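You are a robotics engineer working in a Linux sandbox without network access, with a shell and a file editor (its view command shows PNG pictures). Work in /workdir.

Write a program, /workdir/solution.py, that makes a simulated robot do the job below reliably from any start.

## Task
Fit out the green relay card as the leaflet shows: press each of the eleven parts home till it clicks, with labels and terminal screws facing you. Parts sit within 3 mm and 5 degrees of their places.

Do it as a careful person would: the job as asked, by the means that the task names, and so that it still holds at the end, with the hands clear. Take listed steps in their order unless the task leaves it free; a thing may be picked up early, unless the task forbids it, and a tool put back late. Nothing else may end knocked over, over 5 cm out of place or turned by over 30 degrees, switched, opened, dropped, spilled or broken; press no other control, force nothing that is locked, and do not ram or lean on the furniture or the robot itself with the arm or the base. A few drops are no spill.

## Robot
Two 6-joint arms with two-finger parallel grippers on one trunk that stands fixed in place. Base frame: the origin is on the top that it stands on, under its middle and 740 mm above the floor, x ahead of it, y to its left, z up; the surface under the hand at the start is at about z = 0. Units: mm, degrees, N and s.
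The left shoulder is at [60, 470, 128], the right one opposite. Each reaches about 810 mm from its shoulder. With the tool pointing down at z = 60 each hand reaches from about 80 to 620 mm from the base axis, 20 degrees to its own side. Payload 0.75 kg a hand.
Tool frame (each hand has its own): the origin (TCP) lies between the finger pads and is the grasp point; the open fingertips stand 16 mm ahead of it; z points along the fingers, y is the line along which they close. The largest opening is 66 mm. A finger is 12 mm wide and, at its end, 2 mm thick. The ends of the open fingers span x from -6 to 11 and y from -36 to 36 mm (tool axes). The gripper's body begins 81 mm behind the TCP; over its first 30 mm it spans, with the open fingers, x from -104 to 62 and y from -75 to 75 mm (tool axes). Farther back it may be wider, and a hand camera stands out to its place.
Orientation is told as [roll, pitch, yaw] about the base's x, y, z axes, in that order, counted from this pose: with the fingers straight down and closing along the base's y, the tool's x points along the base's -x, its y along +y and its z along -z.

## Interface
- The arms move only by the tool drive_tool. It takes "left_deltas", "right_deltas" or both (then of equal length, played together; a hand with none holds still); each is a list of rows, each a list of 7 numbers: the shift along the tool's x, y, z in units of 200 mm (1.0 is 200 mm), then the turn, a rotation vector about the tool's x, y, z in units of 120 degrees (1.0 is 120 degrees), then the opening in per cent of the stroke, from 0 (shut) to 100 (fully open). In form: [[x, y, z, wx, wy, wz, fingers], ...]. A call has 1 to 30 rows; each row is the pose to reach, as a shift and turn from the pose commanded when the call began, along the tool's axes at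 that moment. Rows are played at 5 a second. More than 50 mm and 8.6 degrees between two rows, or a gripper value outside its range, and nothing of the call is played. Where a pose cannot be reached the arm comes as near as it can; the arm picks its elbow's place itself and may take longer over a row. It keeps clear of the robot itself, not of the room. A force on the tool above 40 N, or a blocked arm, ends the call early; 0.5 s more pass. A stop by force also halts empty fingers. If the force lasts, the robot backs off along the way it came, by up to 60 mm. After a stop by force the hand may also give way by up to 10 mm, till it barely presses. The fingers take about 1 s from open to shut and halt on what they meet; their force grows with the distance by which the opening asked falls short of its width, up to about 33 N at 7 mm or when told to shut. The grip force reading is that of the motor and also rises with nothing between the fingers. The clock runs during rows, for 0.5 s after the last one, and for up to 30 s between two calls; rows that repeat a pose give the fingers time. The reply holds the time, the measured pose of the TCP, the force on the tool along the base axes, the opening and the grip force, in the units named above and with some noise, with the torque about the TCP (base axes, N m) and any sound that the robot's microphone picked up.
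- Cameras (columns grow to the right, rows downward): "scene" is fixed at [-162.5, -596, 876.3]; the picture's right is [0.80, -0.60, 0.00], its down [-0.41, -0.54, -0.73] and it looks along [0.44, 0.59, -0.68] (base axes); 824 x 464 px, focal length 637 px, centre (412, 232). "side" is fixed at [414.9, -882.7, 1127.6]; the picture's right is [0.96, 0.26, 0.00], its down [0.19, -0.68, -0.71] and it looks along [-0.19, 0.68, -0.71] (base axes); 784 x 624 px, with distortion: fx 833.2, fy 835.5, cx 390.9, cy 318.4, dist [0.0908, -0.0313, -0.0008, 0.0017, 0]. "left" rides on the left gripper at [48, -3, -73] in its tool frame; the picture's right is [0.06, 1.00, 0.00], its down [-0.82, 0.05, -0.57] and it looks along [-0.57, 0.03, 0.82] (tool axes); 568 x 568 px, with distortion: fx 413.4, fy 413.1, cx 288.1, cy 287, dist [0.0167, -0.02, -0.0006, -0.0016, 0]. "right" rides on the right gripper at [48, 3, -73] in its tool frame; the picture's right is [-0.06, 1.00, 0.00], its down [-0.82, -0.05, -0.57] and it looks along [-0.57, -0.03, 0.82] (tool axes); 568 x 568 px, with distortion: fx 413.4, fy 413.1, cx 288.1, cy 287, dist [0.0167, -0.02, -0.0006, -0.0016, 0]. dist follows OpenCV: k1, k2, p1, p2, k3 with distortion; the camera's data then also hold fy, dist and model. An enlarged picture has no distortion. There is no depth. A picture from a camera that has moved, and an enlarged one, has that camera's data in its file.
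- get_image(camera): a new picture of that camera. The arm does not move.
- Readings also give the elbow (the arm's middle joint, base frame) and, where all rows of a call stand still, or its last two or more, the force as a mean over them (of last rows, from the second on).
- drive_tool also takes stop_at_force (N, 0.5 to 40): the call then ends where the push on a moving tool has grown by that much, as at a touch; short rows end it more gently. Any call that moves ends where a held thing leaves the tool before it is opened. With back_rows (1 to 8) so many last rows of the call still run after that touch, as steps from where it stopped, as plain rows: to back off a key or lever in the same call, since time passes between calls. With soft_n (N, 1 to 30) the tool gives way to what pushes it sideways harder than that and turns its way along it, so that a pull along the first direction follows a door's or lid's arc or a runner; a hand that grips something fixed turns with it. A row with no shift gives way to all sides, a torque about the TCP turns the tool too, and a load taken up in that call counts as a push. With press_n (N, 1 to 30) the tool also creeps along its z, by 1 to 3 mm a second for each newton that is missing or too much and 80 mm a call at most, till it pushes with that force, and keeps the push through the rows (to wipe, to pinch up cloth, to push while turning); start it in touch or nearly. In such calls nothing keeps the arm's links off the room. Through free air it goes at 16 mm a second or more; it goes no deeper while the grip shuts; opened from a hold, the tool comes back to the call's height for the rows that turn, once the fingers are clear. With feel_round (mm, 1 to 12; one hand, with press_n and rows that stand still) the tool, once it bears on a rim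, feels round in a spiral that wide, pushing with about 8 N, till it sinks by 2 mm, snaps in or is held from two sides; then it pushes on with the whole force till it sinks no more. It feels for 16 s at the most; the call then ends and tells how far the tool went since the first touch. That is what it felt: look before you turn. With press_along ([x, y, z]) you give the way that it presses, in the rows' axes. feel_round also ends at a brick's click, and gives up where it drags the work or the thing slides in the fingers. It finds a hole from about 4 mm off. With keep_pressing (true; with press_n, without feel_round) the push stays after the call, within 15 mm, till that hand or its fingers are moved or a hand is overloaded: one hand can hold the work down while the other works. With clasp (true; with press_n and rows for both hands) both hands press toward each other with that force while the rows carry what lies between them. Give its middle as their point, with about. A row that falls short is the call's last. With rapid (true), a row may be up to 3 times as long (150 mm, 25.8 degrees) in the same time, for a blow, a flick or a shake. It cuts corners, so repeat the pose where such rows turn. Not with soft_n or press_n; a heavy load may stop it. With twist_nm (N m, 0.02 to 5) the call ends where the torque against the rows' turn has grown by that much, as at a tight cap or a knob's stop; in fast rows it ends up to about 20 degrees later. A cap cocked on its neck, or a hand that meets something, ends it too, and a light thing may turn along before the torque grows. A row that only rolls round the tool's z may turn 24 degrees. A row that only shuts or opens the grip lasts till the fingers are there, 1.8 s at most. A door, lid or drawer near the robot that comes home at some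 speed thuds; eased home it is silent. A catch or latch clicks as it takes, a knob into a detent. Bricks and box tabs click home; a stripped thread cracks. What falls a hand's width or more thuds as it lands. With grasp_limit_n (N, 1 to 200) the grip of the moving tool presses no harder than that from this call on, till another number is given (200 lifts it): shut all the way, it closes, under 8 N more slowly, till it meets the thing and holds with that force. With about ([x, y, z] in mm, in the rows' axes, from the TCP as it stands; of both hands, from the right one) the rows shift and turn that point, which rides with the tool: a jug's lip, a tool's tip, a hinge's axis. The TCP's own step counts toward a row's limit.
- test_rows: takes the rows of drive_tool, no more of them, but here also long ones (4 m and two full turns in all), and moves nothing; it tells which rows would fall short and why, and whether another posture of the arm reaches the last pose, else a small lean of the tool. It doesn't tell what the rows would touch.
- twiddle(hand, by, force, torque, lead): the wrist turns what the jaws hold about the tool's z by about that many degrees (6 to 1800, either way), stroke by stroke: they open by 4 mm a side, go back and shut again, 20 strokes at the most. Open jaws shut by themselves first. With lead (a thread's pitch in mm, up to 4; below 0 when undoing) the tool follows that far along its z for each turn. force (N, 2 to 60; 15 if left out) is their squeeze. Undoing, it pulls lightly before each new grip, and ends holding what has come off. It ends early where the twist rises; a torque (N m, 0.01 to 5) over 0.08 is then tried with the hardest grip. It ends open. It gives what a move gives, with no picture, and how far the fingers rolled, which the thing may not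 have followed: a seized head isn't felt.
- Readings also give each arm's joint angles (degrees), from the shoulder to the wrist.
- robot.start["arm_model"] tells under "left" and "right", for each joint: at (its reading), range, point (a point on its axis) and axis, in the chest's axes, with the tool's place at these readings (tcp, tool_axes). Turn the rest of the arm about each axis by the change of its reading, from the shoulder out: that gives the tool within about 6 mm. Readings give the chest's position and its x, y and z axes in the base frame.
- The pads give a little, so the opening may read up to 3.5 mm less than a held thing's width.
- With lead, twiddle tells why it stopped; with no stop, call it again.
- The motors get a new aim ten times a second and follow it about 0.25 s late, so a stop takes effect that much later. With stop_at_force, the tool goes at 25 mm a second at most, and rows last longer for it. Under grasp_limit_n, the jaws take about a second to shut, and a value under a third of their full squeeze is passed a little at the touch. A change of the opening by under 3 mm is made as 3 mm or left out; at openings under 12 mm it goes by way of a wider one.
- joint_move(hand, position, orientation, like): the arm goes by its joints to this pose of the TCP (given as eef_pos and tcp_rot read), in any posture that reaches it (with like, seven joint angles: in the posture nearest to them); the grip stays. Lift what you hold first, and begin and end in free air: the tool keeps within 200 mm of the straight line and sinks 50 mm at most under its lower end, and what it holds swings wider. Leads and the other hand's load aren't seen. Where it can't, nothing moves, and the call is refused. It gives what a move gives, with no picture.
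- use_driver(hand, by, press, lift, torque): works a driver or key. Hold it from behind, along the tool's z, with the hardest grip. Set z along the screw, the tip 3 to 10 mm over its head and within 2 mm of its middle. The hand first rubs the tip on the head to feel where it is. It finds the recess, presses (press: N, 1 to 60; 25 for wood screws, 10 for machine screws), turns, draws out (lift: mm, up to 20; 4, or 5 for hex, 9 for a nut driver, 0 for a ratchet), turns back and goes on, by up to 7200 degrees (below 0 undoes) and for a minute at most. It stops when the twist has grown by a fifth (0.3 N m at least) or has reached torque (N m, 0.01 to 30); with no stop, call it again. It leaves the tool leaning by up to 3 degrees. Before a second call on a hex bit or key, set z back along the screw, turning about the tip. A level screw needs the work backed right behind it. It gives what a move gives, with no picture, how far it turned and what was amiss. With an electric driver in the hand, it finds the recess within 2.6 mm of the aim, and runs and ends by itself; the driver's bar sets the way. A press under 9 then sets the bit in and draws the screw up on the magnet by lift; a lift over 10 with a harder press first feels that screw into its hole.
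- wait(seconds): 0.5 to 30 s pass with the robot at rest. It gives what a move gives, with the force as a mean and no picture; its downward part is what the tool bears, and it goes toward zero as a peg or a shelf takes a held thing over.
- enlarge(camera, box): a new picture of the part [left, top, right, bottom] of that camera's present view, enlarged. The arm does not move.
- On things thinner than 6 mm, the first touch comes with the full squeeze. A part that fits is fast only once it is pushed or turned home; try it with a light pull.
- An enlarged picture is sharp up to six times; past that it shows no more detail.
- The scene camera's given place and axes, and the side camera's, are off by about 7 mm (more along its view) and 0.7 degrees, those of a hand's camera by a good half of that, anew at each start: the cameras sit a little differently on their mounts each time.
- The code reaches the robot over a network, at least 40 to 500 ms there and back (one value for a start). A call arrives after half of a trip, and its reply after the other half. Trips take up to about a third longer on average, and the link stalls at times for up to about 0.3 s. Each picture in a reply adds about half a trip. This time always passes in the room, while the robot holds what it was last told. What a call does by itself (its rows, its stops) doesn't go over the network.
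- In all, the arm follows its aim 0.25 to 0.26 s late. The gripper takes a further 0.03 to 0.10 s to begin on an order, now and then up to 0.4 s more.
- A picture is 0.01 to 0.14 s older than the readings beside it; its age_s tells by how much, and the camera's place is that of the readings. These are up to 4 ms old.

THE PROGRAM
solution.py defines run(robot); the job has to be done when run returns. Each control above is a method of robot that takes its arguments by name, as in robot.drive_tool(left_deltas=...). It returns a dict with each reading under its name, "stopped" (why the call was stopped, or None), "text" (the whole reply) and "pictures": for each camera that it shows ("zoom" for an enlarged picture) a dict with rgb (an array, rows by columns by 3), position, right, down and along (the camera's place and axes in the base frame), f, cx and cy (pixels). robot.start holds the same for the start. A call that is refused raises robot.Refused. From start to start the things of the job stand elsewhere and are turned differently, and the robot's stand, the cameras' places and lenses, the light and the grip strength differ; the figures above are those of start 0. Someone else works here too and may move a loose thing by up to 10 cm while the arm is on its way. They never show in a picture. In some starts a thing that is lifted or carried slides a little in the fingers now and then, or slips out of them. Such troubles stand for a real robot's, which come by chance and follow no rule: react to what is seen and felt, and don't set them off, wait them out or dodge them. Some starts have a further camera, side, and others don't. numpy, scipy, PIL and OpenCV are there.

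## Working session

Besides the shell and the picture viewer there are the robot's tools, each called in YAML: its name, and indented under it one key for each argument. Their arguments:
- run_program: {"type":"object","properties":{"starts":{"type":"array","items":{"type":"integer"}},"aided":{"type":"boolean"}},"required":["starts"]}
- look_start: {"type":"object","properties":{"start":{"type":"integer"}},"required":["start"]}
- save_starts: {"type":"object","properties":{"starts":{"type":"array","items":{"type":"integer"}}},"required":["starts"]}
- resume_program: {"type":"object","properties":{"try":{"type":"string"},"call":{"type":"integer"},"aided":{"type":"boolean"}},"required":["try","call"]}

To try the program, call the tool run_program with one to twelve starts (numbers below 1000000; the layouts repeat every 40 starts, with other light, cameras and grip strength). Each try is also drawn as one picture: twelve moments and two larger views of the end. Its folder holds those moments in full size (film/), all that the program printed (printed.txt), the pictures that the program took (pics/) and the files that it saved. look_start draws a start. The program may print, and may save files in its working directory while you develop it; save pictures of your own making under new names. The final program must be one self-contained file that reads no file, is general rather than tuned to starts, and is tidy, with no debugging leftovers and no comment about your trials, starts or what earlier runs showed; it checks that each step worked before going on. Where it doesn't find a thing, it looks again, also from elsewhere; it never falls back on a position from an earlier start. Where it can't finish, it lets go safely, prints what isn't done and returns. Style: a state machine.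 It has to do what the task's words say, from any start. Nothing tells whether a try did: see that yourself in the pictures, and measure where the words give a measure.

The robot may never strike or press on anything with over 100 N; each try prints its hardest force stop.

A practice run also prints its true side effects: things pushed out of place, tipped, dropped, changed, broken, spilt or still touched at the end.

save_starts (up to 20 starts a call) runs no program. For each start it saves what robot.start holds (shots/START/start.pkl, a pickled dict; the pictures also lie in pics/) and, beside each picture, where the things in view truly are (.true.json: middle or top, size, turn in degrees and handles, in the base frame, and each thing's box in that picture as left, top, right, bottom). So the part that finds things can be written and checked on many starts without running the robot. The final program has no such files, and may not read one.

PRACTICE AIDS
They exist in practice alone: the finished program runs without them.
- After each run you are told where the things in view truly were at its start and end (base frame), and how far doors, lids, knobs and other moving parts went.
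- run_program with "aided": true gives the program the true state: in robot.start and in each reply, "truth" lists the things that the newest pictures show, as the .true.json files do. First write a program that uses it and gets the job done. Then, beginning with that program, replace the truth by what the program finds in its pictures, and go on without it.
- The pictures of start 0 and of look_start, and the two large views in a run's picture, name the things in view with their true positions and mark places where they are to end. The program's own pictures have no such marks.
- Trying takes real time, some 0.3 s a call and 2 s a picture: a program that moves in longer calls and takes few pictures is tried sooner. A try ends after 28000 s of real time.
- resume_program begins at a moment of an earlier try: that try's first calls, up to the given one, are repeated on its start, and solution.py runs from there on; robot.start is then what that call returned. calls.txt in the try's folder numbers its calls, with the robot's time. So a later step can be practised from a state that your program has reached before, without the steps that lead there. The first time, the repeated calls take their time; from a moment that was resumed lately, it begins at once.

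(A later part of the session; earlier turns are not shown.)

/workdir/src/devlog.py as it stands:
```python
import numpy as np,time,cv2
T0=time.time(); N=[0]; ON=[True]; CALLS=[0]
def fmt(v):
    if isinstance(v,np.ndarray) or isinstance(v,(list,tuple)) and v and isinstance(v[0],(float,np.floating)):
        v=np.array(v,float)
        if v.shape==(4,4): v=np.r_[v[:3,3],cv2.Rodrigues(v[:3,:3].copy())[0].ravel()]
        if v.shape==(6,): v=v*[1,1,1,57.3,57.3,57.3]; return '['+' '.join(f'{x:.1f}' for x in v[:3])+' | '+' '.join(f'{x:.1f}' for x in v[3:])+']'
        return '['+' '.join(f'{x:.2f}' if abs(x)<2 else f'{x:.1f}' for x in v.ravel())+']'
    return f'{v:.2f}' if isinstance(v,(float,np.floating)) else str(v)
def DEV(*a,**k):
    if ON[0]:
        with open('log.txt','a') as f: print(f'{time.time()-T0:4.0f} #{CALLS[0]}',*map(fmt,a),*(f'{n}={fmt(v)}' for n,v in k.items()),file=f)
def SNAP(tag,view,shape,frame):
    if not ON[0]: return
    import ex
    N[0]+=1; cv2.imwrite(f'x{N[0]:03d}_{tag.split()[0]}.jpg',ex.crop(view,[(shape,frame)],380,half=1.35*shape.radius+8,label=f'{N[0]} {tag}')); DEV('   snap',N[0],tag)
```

```bash
cd /workdir && cat runs/019_start0/log.txt; tail -n 12 runs/019_start0/calls.txt
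```

```text
  15 #42 pregrasp 0.70 [-1.2 0.9 1.4 | 1.4 2.8 -1.0]
  15 #42    snap 1 pregrasp 0.70
  18 #43    line up [-0.20 0.69 0.13] [-0.2 0.6 0.1 | 0.2 0.0 -0.2] force=[-2.8 1.50 0.30]
  20 #44 down [-0.51 0.44 -0.70] to_table=False force=[-0.50 0.60 1.20]
  21 #45 shut 22.80 32.80 [-0.69 -0.70 1.07] width=24.00
  23 #46 lifted 22.80 33.30
  35 #47 go [0.62 -0.14 2.00]
  38 #48 register q=0.84 support=523.57 tool=[0.8 0.6 0.2 | -0.2 0.1 0.0]
  39 #48 in hand 0.85 28 slip=[0.2 0.4 1.7 | -0.2 -7.0 -0.0] gap=22.80
  39 #48    snap 2 held 0.85
  39 #48 ck 48
  44 #49    line up [0.55 -0.53 -0.02] [0.5 -0.7 0.0 | 0.1 0.0 0.3] force=[2.2 -4.5 -0.70]
  47 #50 down (0, 0) [-0.6 0.2 2.4 | -0.0 -0.2 -0.1] [-0.50 -1.10 2.0]
  53 #52    line up [-0.63 -0.29 -0.49] [-0.7 -0.2 -0.5 | -0.1 -0.1 0.3] force=[-2.0 3.7 0.30]
  55 #53 down (0, 0) [-0.7 0.4 2.4 | -0.1 -0.2 -0.1] [0.80 -2.2 1.30]
  60 #55    line up [-0.80 0.57 0.91] [-0.9 0.6 0.9 | -0.1 -0.1 0.1] force=[-0.70 4.5 -0.80]
  62 #56    line up [0.58 -1.53 0.52] [0.7 -1.4 0.5 | -0.2 0.2 -0.0] force=[0.80 -6.0 -0.40]
  66 #57    line up [1.85 -0.70 0.69] [1.7 -0.8 0.7 | 0.1 -0.2 0.1] force=[-1.20 1.40 0.00]
  67 #58    line up [0.19 -1.52 1.13] [0.2 -1.4 1.1 | -0.2 0.1 0.2] force=[-1.80 4.2 0.30]
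  70 #59 down [1.30 0.00] [0.1 0.4 6.0 | 0.2 0.1 -0.1] [-1.40 4.3 15.1]
  78 #60   wiggle 1.50 [0.1 0.5 5.9 | 0.1 -0.2 -0.1] [-3.4 10.1 13.1]
  87 #61   wiggle 3 [-0.6 -1.0 -2.1 | -0.1 0.3 0.0] [-0.10 -0.30 5.5]
  92 #63    line up [0.09 0.06 -0.59] [0.2 0.1 -0.6 | -0.0 0.2 -0.0] force=[1.30 -3.9 -0.40]
  95 #64 down (0, 1.3) [-0.1 1.3 4.6 | 0.1 -0.2 -0.2] [-1.40 2.5 11.4]
 103 #65   wiggle 1.50 [1.8 2.4 4.7 | 0.3 -0.7 -0.0] [1.60 -1.30 8.2]
 110 #66   wiggle 3 [1.2 2.7 4.6 | 0.3 -0.6 -0.2] [1.20 -0.50 5.4]
 115 #68    line up [-0.21 0.59 -1.22] [-0.1 0.5 -1.2 | 0.1 0.2 0.2] force=[-0.50 2.0 0.10]
 117 #69 down (0, -1.3) [0.7 -1.3 3.7 | -0.0 -0.2 0.2] [-0.40 1.00 5.6]
 122 #71    line up [-0.04 -0.68 -0.20] [-0.1 -0.7 -0.2 | -0.0 -0.0 0.2] force=[-1.20 3.4 0.00]
 125 #72 down [2.8 0.00] [3.7 0.4 4.3 | 0.1 -0.5 -0.0] [-1.50 1.40 10.1]
 132 #73   wiggle 1.50 [3.8 0.4 4.2 | 0.5 -0.5 0.1] [-0.30 0.70 8.6]
 140 #74   wiggle 3 [7.4 -2.3 3.9 | 0.4 -0.9 -0.2] [0.50 -2.7 7.8]
 145 #76    line up [2.5 -1.38 0.83] [2.4 -1.2 0.7 | -0.3 -0.2 -0.1] force=[0.30 -1.90 -0.70]
 147 #77    line up [1.15 -0.58 -0.28] [1.2 -0.5 -0.3 | -0.2 0.1 0.0] force=[-1.40 3.5 -0.30]
 149 #78    line up [1.10 0.45 -0.31] [1.1 0.4 -0.3 | 0.1 0.0 0.1] force=[-1.20 3.2 0.90]
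 151 #79    line up [0.70 0.36 -0.31] [0.7 0.3 -0.3 | 0.0 0.0 0.1] force=[-0.70 0.00 0.90]
 191 #80 feel [1.30 0.00] [1.9 -0.3 3.3 | 0.5 -1.0 3.4] [-0.60 6.1 8.9] None ['the left tool went since the first touch: [-2.7, 2.3, -1.3]']
 196 #81 up [4.8 -4.5 29.8 | 0.2 -1.4 3.4]
 202 #83    line up [-1.57 -0.84 2.0] [-1.6 -0.8 2.0 | -0.0 -0.0 0.0] force=[-0.70 0.30 1.30]
 204 #84    line up [-0.62 0.95 -1.59] [-0.6 1.0 -1.6 | -0.0 -0.0 0.1] force=[-0.70 0.70 -1.90]
 206 #85    line up [-0.41 1.14 0.08] [-0.4 0.9 0.1 | 0.3 0.0 0.1] force=[1.70 -5.3 -1.00]
 208 #86    line up [-0.25 -0.61 0.23] [-0.3 -0.5 0.2 | -0.1 -0.0 0.0] force=[-0.10 0.10 -0.50]
 223 #87 feel (-2, 2) [5.2 10.7 -4.1 | 0.6 -0.6 0.3] [0.90 -2.7 4.9] stopped in row 2 (left hand): it sank and bears again, or is held from two sides; the commanded pose is now the measured one ['the left tool went since the first touch: [6.0, -2.8, -8.5]', 'stopped in row 2 (left hand): it sank and bears again, or is held from two sides; the commanded pose is now the measured one']
 228 #88 up [7.0 9.6 40.8 | 0.7 -2.2 0.0]
78 150.0 s drive_tool
79 151.1 s drive_tool
80 168.9 s drive_tool
81 170.6 s drive_tool
82 171.5 s joint_move
83 173.2 s drive_tool
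84 174.2 s drive_tool
85 175.3 s drive_tool
86 176.4 s drive_tool
87 183.2 s drive_tool
88 185.1 s drive_tool
89 186.0 s joint_move
```

```bash
cd /workdir; ls; wc -l src/*.py dev/*.py; ls runs | tail -30
```

```text
dev
pics
runs
shots
solution.py
src
start0
v
    16 src/devlog.py
    83 src/s00_head.py
   188 src/s10_shape.py
   194 src/s20_models.py
    52 src/s25_hand.py
   339 src/s30_vision.py
    74 src/s40_kin.py
    49 src/s45_room.py
   173 src/s50_arm.py
    68 src/s55_calib.py
    83 src/s60_motion.py
    86 src/s65_find.py
   177 src/s66_detect.py
   152 src/s70_bench.py
   120 src/s72_seek.py
   190 src/s75_plan.py
   165 src/s80_handle.py
    21 dev/an1.py
    20 dev/an2.py
    18 dev/an3.py
     8 dev/an4.py
    15 dev/an5.py
    11 dev/an6.py
    10 dev/an7.py
    53 dev/ba.py
    41 dev/ba_card.py
    34 dev/ba_finger.py
    72 dev/ba_parts.py
    51 dev/base0.py
    27 dev/base1.py
   124 dev/ex.py
    19 dev/ov.py
    15 dev/pano.py
    12 dev/t_dbg.py
    23 dev/t_det.py
    15 dev/t_furn.py
    13 dev/t_mosaic.py
    16 dev/t_mount.py
    16 dev/t_odd.py
    18 dev/t_plan.py
     6 dev/t_sheet.py
    10 dev/t_show.py
    15 dev/tile.py
    28 dev/tri.py
     9 dev/xs.py
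  2929 total
005_start0
006_start0
007_start0
008_start0
009_start0
010_start0
011_start0
012_start0
013_start0
013_start1
013_start34
014_start0
014_start34
015_start1
015_start13
015_start16
015_start19
015_start22
015_start26
015_start30
015_start37
015_start39
015_start8
016_start0
017_start0
018_start0
018_start1
018_start2
018_start3
019_start0
```

```bash
cd /workdir/src; cat s00_head.py s10_shape.py s20_models.py
```

```text
"""Fits out the relay card: finds each part, carries it to its socket and presses it home.

Lengths are in mm, forces in N and angles in radians unless a name says otherwise.
A pose is a 4 x 4 matrix.  The card's frame has x to the robot's right, y away from it
and z up; a seated part has the same axes, with its origin under its middle.
"""
import itertools
from dataclasses import dataclass, field
from enum import Enum, auto

import cv2
import numpy as np
from scipy.spatial import ConvexHull
from scipy.spatial.transform import Rotation

from devlog import DEV, SNAP

cv2.setNumThreads(1)

DEG = np.pi / 180
EX, EY, EZ = np.eye(3)


# ---------------------------------------------------------------- geometry

def rot(vector):
    return cv2.Rodrigues(np.asarray(vector, float))[0]


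def rotvec(matrix):
    return Rotation.from_matrix(matrix).as_rotvec()


def pose(axes=None, origin=(0, 0, 0)):
    result = np.eye(4)
    if axes is not None:
        result[:3, :3] = axes
    result[:3, 3] = origin
    return result


def shift(*vector):
    return pose(None, np.ravel(vector))


def turn(vector):
    return pose(rot(vector))


def inv(frame):
    return pose(frame[:3, :3].T, -frame[:3, :3].T @ frame[:3, 3])


def apply(frame, points):
    return np.asarray(points) @ frame[:3, :3].T + frame[:3, 3]


def nudge(frame, step):
    """The frame shifted by step[:3] and turned about its own origin by step[3:]."""
    return pose(rot(step[3:]) @ frame[:3, :3], frame[:3, 3] + step[:3])


def difference(frame, start):
    """The step that nudges start onto frame."""
    return np.r_[frame[:3, 3] - start[:3, 3], rotvec(frame[:3, :3] @ start[:3, :3].T)]


def norm(vectors):
    return np.linalg.norm(vectors, axis=-1)


def unit(vectors):
    return vectors / np.maximum(norm(vectors), 1e-9)[..., None]


def dot(a, b):
    return np.einsum('...i,...i->...', a, b)


def apart(a, b):
    """Distance and angle between two poses."""
    step = difference(a, b)
    return norm(step[:3]), norm(step[3:])
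from s00_head import *


# ---------------------------------------------------------------- shapes

PALETTE = {
    'board': (40, 115, 62), 'frame': (160, 165, 185), 'socket': (120, 126, 134),
    'black': (30, 31, 38), 'white': (200, 205, 220), 'steel': (115, 122, 138),
    'blue': (25, 60, 150), 'yellow': (190, 165, 35), 'orange': (200, 100, 30),
    'green': (48, 150, 70), 'grey': (125, 130, 145), 'red': (190, 32, 38),
    'beige': (205, 170, 100), 'copper': (125, 62, 32), 'lamp': (95, 165, 65),
    'inner': (40, 72, 48), 'glass': (80, 90, 100),
}
COLOUR = {name: index for index, name in enumerate(PALETTE)}
UNKNOWN = len(PALETTE)


class Solid:
    """A convex body, made of polygons (rings) that are stacked on each other."""

    def __init__(self, rings, colour, rounding=0.0, drawn=True):
        self.rings, self.colour, self.rounding, self.drawn = np.array(rings, float), colour, rounding, drawn

    def moved(self, frame):
        return Solid(apply(frame, self.rings), self.colour, self.rounding, self.drawn)

    def faces(self):
        """Outward normals of the sides (level, corner), the bottom and the top."""
        rings, ahead = self.rings, np.roll(self.rings, -1, 1)
        middle = rings.mean((0, 1))
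        sides = unit(np.cross(ahead[1:] - rings[:-1], rings[1:] - ahead[:-1]))
        sides *= np.sign(dot(sides, rings[:-1] - middle))[..., None]
        caps = unit(np.cross(rings, ahead).sum(1)[[0, -1]])
        caps *= np.sign(dot(caps, rings[[0, -1], 0] - middle))[..., None]
        return sides, caps[0], caps[1]

    def planes(self):
        sides, bottom, top = self.faces()
        normals = np.vstack([sides.reshape(-1, 3), bottom, top])
        return np.c_[normals, (self.rings.reshape(-1, 3) @ normals.T).max(0)]

    def edges(self):
        """Rows of start, end and the normals of the two faces that meet there."""
        sides, bottom, top = self.faces()
        rings, count = self.rings, self.rings.shape[1]
        layers = np.concatenate([np.tile(bottom, (1, count, 1)), sides, np.tile(top, (1, count, 1))])
        around = np.stack([rings, np.roll(rings, -1, 1), layers[:-1], layers[1:]], 2)
        if norm(rings[-1, 0] - rings[0, 0]) < 0.1:
            return np.stack([rings[-1], np.roll(rings[-1], -1, 0), sides[0], layers[-1]], 1)
        upward = np.stack([rings[:-1], rings[1:], sides, np.roll(sides, 1, 1)], 2)
        return np.vstack([around.reshape(-1, 4, 3), upward.reshape(-1, 4, 3)])


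def rectangle(x, y, width, depth, z):
    return [(x + a * width / 2, y + b * depth / 2, z) for a, b in ((-1, -1), (1, -1), (1, 1), (-1, 1))]


def box(x, y, width, depth, low, high, colour, rounding=0.0, bevels=(0, 0), drawn=True):
    """An upright box, with bevels round its bottom and its top."""
    under, over = bevels
    levels = [(low, under)] * bool(under) + [(low + under, 0), (high - over, 0)] + [(high, over)] * bool(over)
    return Solid([rectangle(x, y, width - 2 * cut, depth - 2 * cut, z) for z, cut in levels],
                 colour, rounding, drawn)


def cylinder(x, y, radius, low, high, colour, corners=12):
    angles = np.arange(corners) * 2 * np.pi / corners
    return Solid([np.c_[x + radius * np.cos(angles), y + radius * np.sin(angles), np.full(corners, z)]
                  for z in (low, high)], colour)


def patch(outline, z, colour):
    """A flat mark on a level face."""
    return Solid([[(p[0], p[1], level) for p in outline] for level in (z, z + 0.03)], colour)


def loop(corners, width):
    """Thin bright lines round a polygon."""
    return [(a, b, width) for a, b in zip(corners, corners[1:] + corners[:1])]


class Shape:
    """Solids and thin bright lines, for casting rays and for sampling edges."""

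    def __init__(self, solids, lines=()):
        self.solids, self.lines = list(solids), list(lines)
        planes = [solid.planes() for solid in self.solids]
        most = max(len(p) for p in planes)
        self.planes = np.array([p[np.arange(most) % len(p)] for p in planes])
        corners = [solid.rings.reshape(-1, 3) for solid in self.solids]
        self.corners = np.vstack(corners)
        self.low, self.high = self.corners.min(0), self.corners.max(0)
        self.middle, self.radius = (self.low + self.high) / 2, norm(self.high - self.low) / 2
        self.middles = np.array([c.mean(0) for c in corners])
        self.radii = np.array([norm(c - c.mean(0)).max() for c in corners])
        self.colours = np.array([COLOUR[solid.colour] for solid in self.solids] + [UNKNOWN])
        self.opaque = self.colours[:-1] != COLOUR['glass']
        self._samples = {}

    def cast(self, eye, rays, grow=0.0, through_glass=True):
        """Distance, solid (-1 for none) and face normal where each ray first hits."""
        toward = self.middles - eye
        near = dot(toward, toward) - (rays @ toward.T) ** 2 < (self.radii + 2 * grow) ** 2
        ray, solid = np.nonzero(near & self.opaque if through_glass else near)
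        normals = self.planes[solid, :, :3]
        slope = np.einsum('nfi,ni->nf', normals, rays[ray]) + 1e-12
        reach = (self.planes[:, :, 3] + grow - self.planes[:, :, :3] @ eye)[solid] / slope
        entries = np.where(slope < 0, reach, -np.inf)
        face, enter = entries.argmax(1), entries.max(1)
        hits = np.flatnonzero((enter < np.where(slope > 0, reach, np.inf).min(1)) & (enter > 0))
        hits = hits[np.argsort(-enter[hits])]
        distance, owner, normal = np.full(len(rays), np.inf), np.full(len(rays), -1), np.zeros((len(rays), 3))
        distance[ray[hits]], owner[ray[hits]], normal[ray[hits]] = enter[hits], solid[hits], normals[hits, face[hits]]
        return distance, owner, normal

    def edge_table(self):
        """All edges: their geometry, and rows of solid, rounding, line width and flatness."""
        geometry, traits = [], []
        for index, solid in enumerate(self.solids):
            if solid.drawn:
                edges = solid.edges()
                geometry.append(edges)
                traits += [(index, solid.rounding, 0, len(edges) == solid.rings.shape[1])] * len(edges)
        for start, end, width in self.lines:
            geometry.append([[start, end, EZ, -EZ]])
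            traits.append((-1, 0, width, False))
        return np.vstack(geometry), np.array(traits, float)

    def edge_samples(self, spacing):
        """Points spread along the edges: edge number, share of its length, geometry, traits."""
        spacing = 2 ** (round(2 * np.log2(spacing)) / 2)
        if spacing not in self._samples:
            geometry, traits = self.edge_table()
            lengths = norm(geometry[:, 1] - geometry[:, 0])
            counts = np.diff(np.r_[0, np.round(np.cumsum(lengths) / spacing)]).astype(int)
            edge = np.repeat(np.arange(len(counts)), counts)
            share = np.concatenate([(np.arange(n) + 0.8) / (n + 0.6) for n in counts])
            self._samples[spacing] = edge, share, geometry[edge], traits[edge]
        return self._samples[spacing]

    def outline(self, eye, up, spacing):
        """The edge points that show from eye, with what lies on either side of them."""
        edge, share, geometry, traits = self.edge_samples(spacing)
        start, end, first, second = geometry.transpose(1, 0, 2)
        points = start + share[:, None] * (end - start)
        rays = unit(points - eye)
        is_line, is_flat = traits[:, 2] > 0, traits[:, 3] > 0
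        first_shows, second_shows = (dot(first, rays) < 0) & ~is_flat, dot(second, rays) < 0
        along = unit(end - start)
        keep = np.flatnonzero((first_shows | second_shows | is_line) & (np.abs(dot(along, rays)) < 0.96))
        points, rays, along, is_line = points[keep], rays[keep], along[keep], is_line[keep]
        owner, rounding, width = traits[keep, :3].T
        crease = (first_shows & second_shows)[keep]
        corner = np.where(is_flat[:, None], first, first + second)[keep]
        outward = unit(np.cross(along, rays))
        outward *= np.where(dot(outward, corner) < 0, -1, 1)[:, None]

        count, depth = len(points), norm(points - eye)
        distance, hit, normal = self.cast(eye, unit(np.vstack([points - 0.12 * outward, points + 0.12 * outward]) - eye))
        inside, outside = self.colours[hit[:count]], self.colours[hit[count:]]
        light = normal @ up
        free = np.minimum(distance[:count], distance[count:]) > depth - 1.0
        if is_line.any() and not self.opaque.all():
            free[is_line] &= self.cast(eye, rays[is_line], 0, False)[0] > depth[is_line] - 4.0
        differs = (inside != outside) | (norm(normal[:count] - normal[count:]) > 0.7)
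        shown = free & (is_line | (hit[:count] == owner) & differs)
        points = points + rounding[:, None] * (np.where(crease[:, None], unit(corner), outward) - corner)
        return Outline(points, along, outward, inside, outside, light[:count], light[count:], width,
                       crease & ~is_line, edge[keep], share[keep]).only(shown)


@dataclass
class Outline:
    """Edge points of a shape as one camera sees them."""
    points: np.ndarray
    along: np.ndarray
    outward: np.ndarray
    inside: np.ndarray
    outside: np.ndarray
    light_inside: np.ndarray
    light_outside: np.ndarray
    width: np.ndarray
    crease: np.ndarray
    edge: np.ndarray
    share: np.ndarray

    def only(self, chosen):
        return Outline(*(values[chosen] for values in vars(self).values()))
from s10_shape import *


# ---------------------------------------------------------------- the card and its parts

ONTO_FRONT = turn(EX * np.pi / 2)
BOARD_TOP = 16.0
SOCKETS_X = (-87, -29, 29, 87)
HEADERS = {'orange': (-85, 3), 'green': (-20, 4), 'grey': (65, 6)}


def card_shape():
    top = BOARD_TOP
    solids = [box(0, 0, 240, 170, 14.4, top, 'board'), box(0, 0, 250, 180, 0, 14.4, 'frame', 2.3),
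              box(-62, -3, 46, 26, top, 28, 'black', bevels=(0, 1.4)),
              box(55, -13.5, 44, 10.1, top, 24.05, 'white'), box(55, 7.5, 30, 10.1, top, 24.05, 'white'),
              box(-5, -14.5, 22, 6.8, top, 18.7, 'black', 0.3)]
    lines = []
    for side in (-1, 1):
        solids += [box(136 * side, 0, 22, 24, 0, 4, 'frame', 1.0),
                   box(137 * side, 0, 9, 9, 4, 7, 'frame', drawn=False)]
    for x in SOCKETS_X:
        solids.append(box(x, 55, 40.05, 32.05, 18.5, 26.05, 'socket'))
        lines += loop(rectangle(x, 54.95, 44.4, 36.45, top + 0.08), 0.7)
    for colour, (x, poles) in HEADERS.items():
        solids += [box(x, -61.5, 5 * poles + 5, 13.05, top, 27.05, colour),
                   box(x, -56.15, 5 * poles + 5, 2.35, 27.05, 33, colour)]
    solids += [box(9 * i - 29.1, -37.45, 1.55, 3.2, top, 16.9, 'beige') for i in range(14)]
    solids += [cylinder(x, y, 4.1, top, 25, 'blue') for x, y in ((-12, 12), (2, 12), (100, -30))]
    return Shape(solids, lines)


def plug_base():
    """The black base and the pins that the relays and the timer share."""
    return [box(0, 0, 36, 28, 5.9, 11.7, 'black', 0.6)] + [
        box(x, y, 2, 2, 0, 5.9, 'beige', drawn=False) for x in (-12.5, -5.5, 1.5, 13) for y in (-9, 9)]


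def relay_shape():
    top, foot = rectangle(0, 0, 34.75, 26.75, 41.7), rectangle(0, 0, 34.75, 26.75, 11.7)
    return Shape(plug_base() + [
        box(0, 0, 35.5, 27.5, 11.7, 41.9, 'glass', drawn=False),
        patch(rectangle(-4, 0, 24.15, 20.2, 0), 42, 'white'),
        patch(rectangle(-11, -5.3, 5.25, 4, 0), 42.03, 'black'),
        patch(rectangle(-7.05, 4.45, 1.9, 9.3, 0), 42.03, 'black'),
        patch(rectangle(0, 8.4, 33.3, 5.2, 0), 14.05, 'white').moved(ONTO_FRONT),
        box(0, 0, 32, 24, 36, 37, 'inner', drawn=False), cylinder(12.6, 7, 2.1, 40, 41.45, 'lamp'),
        cylinder(7.05, 0, 7.7, 16.45, 31, 'copper'), box(7, 0, 17, 17, 31, 32.5, 'grey', drawn=False),
        box(7, 0, 17, 17, 11.7, 16.45, 'grey', drawn=False),
    ], loop(top, 0.9) + [(a, b, 0.9) for a, b in zip(top, foot)])


def timer_shape():
    return Shape(plug_base() + [
        box(0, 0, 35.5, 27.45, 11.7, 46, 'yellow', 1.2), cylinder(6, 0, 10.1, 46, 46.05, 'white', 24),
        cylinder(6, 0, 6.55, 46, 47.4, 'black', 16),
        cylinder(-12.05, 6, 1.65, 46, 46.85, 'lamp'), cylinder(-12.05, -6, 1.65, 46, 46.85, 'red')])


def processor_shape():
    return Shape([
        box(0, 0, 52, 32, 8, 9.6, 'blue'), box(-10, 0, 24, 24, 9.6, 12.5, 'steel'),
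        box(10, 0, 7.9, 7.9, 9.6, 10.5, 'black'), box(22.25, 0, 7.5, 8.75, 9.6, 12.8, 'steel', 0.8),
        box(0, -10.5, 38, 4, 0, 8, 'black', drawn=False), box(0, 10.5, 24, 4, 0, 8, 'black', drawn=False),
    ] + [box(-10, 3.79 * k, 24, 1.4, 12.5, 22, 'steel') for k in range(-3, 4)])


def terminal_shape(colour):
    poles = HEADERS[colour][1]
    places = 5 * (np.arange(poles) - (poles - 1) / 2)
    return Shape([box(0, 0, 5 * poles, 14.6, 8.35, 24.1, colour, 0.4),
                  box(0, 3.6, 5 * poles, 7.4, 0, 8.35, colour, bevels=(0.8, 0))]
                 + [patch(rectangle(x, 1.17, 3.3, 5.5, 0), 24.1, 'black') for x in places]
                 + [cylinder(x, 17.2, 2.15, 7.3, 7.35, 'steel').moved(ONTO_FRONT) for x in places])


def fuse_shape(colour):
    blade = [(-2.75, 6.7), (-2.75, 1.05), (-1.7, 0), (1.7, 0), (2.75, 1.05), (2.75, 6.7)]
    return Shape([box(0, 0, 4.25, 18.45, 6.7, 17.6, colour, 0.4), box(0, 0, 5.2, 19, 17.6, 19.3, colour, 0.4)]
                 + [Solid([[(x, y + middle, z) for y, z in blade] for x in (-0.4, 0.4)], 'steel')
                    for middle in (-4.7, 4.7)])


def cover_shape():
    top, foot = rectangle(0, 0, 52, 32, 30.3), rectangle(0, 0, 52, 32, 0.5)
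    return Shape([box(0, 0, 52.6, 32.6, 0, 30.6, 'glass', drawn=False)],
                 loop(top, 0.9) + loop(foot, 0.9) + [(a, b, 0.9) for a, b in zip(top, foot)])


CARD = card_shape()
HOLDER = Shape([box(0, 0, 48, 200, 0, 13, 'black')])
TRAY = Shape([box(0, 0, 104, 84, 0, 2.5, 'red', drawn=False)] + [box(x, 0, 3, 90, 1, 30, 'red') for x in (-53.5, 53.5)]
             + [box(0, y, 110, 3, 1, 30, 'red') for y in (-43.5, 43.5)])
LEAFLET_SLOPE = turn(-EY * 60 * DEG)
LEAFLET = Shape([box(153, 0, 306, 420, -70, 0, 'white')])
WALL = Shape([box(100, 0, 200, 2000, 0, 1500, 'white')])


@dataclass(eq=False)
class Thing:
    shape: Shape
    frame: np.ndarray

    @property
    def middle(self):
        return apply(self.frame, self.shape.middle)


@dataclass(eq=False)
class Hold:
    """Two opposite faces of a box on a part, by which the fingers may take it."""
    axis: int
    middle: np.ndarray
    half: np.ndarray
    cost: float

    @property
    def width(self):
        return 2 * self.half[self.axis]


def holds(x, y, width, depth, low, high, /, **costs):
    return [Hold('xyz'.index(axis), np.array([x, y, (low + high) / 2]), np.array([width, depth, high - low]) / 2, cost)
            for axis, cost in costs.items()]


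@dataclass(eq=False)
class Kind:
    """A kind of part and how it sits on the card."""
    name: str
    shape: Shape
    colour: str        # the colour by which it stands out, if any
    seats: list        # where its origin lies when it is home
    travel: float      # how far it goes from meeting its socket till it is home
    crown: tuple       # the point of its top that lies over its pins
    holds: list
    keyed: bool = True

    def __post_init__(self):
        self.hull = ConvexHull(self.shape.corners)
        self.twins = [np.eye(4)] if self.keyed else [np.eye(4), turn(EZ * np.pi)]

    def rests(self):
        """The directions, in its own frame, that may point down when it lies on something level."""
        normals, heights = self.hull.equations[:, :3], -(self.hull.equations @ np.r_[self.shape.middle, 1])
        feet = self.shape.middle + normals * heights[:, None]
        steady = (feet @ normals.T + self.hull.equations[:, 3]).max(1) < 0.15
        steady &= self.shape.opaque.any() | (normals[:, 2] < 0.9)
        rests = [-EZ]
        for normal in normals[steady][np.argsort(heights[steady])]:
            if all(normal @ twin[:3, :3] @ rest < np.cos(14 * DEG) for rest in rests for twin in self.twins):
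                rests.append(normal)
        return rests

    def gap(self, first, second):
        """Distance and angle between two of its poses."""
        middle = shift(self.shape.middle)
        return min((apart(first @ twin @ middle, second @ middle) for twin in self.twins), key=lambda pair: pair[1])


def fuse_kind(colour, x):
    return Kind(colour + ' fuse', fuse_shape(colour), colour, [(x, -3, 21.3)], 6.7, (0, 0, 19.3),
                holds(0, 0, 4.6, 18.6, 6.7, 19.3, x=0, y=0) + holds(0, 0, 4.6, 14, 0, 19.3, z=3), keyed=False)


def terminal_kind(colour):
    x, poles = HEADERS[colour]
    return Kind(colour + ' terminal block', terminal_shape(colour), None if colour == 'grey' else colour,
                [(x, -65.1, 18.7)], 8.3, (0, 3.6, 24.1),
                holds(0, 0, 5 * poles, 14.6, 8.35, 24.1, x=0, y=0.2) + holds(0, 3.6, 5 * poles, 7, 0, 24.1, z=1))


KINDS = [  # in the leaflet's order
    Kind('processor module', processor_shape(), 'blue', [(55, -3, 16)], 8, (-2, 0, 22),
         holds(-10, 0, 24, 24.1, 9.6, 22, x=0.3, y=0) + holds(0, 0, 52, 32, 2, 16, y=3)),
    fuse_kind('red', -75),
    fuse_kind('beige', -49),
    Kind('fuse cover', cover_shape(), None, [(-62, -3, 16)], 12, (0, 0, 30.6),
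         holds(0, 0, 52.6, 32.6, 5, 30.6, x=1, y=0), keyed=False),
    Kind('relay', relay_shape(), None, [(SOCKETS_X[k], 55, 20) for k in (0, 1, 3)], 6, (0, 0, 42),
         holds(0, 0, 35.5, 27.5, 12, 42, x=0.2, y=0)),
    Kind('timer module', timer_shape(), 'yellow', [(SOCKETS_X[2], 55, 20)], 6, (-7, 0, 46),
         holds(0, 0, 35.5, 27.5, 12, 46, x=0.2, y=0)),
    terminal_kind('grey'),
    terminal_kind('green'),
    terminal_kind('orange'),
]


@dataclass(eq=False)
class Part(Thing):
    """One of the eleven.  Its frame is None while it is not known where it is."""
    kind: Kind = None
    home: bool = False
```

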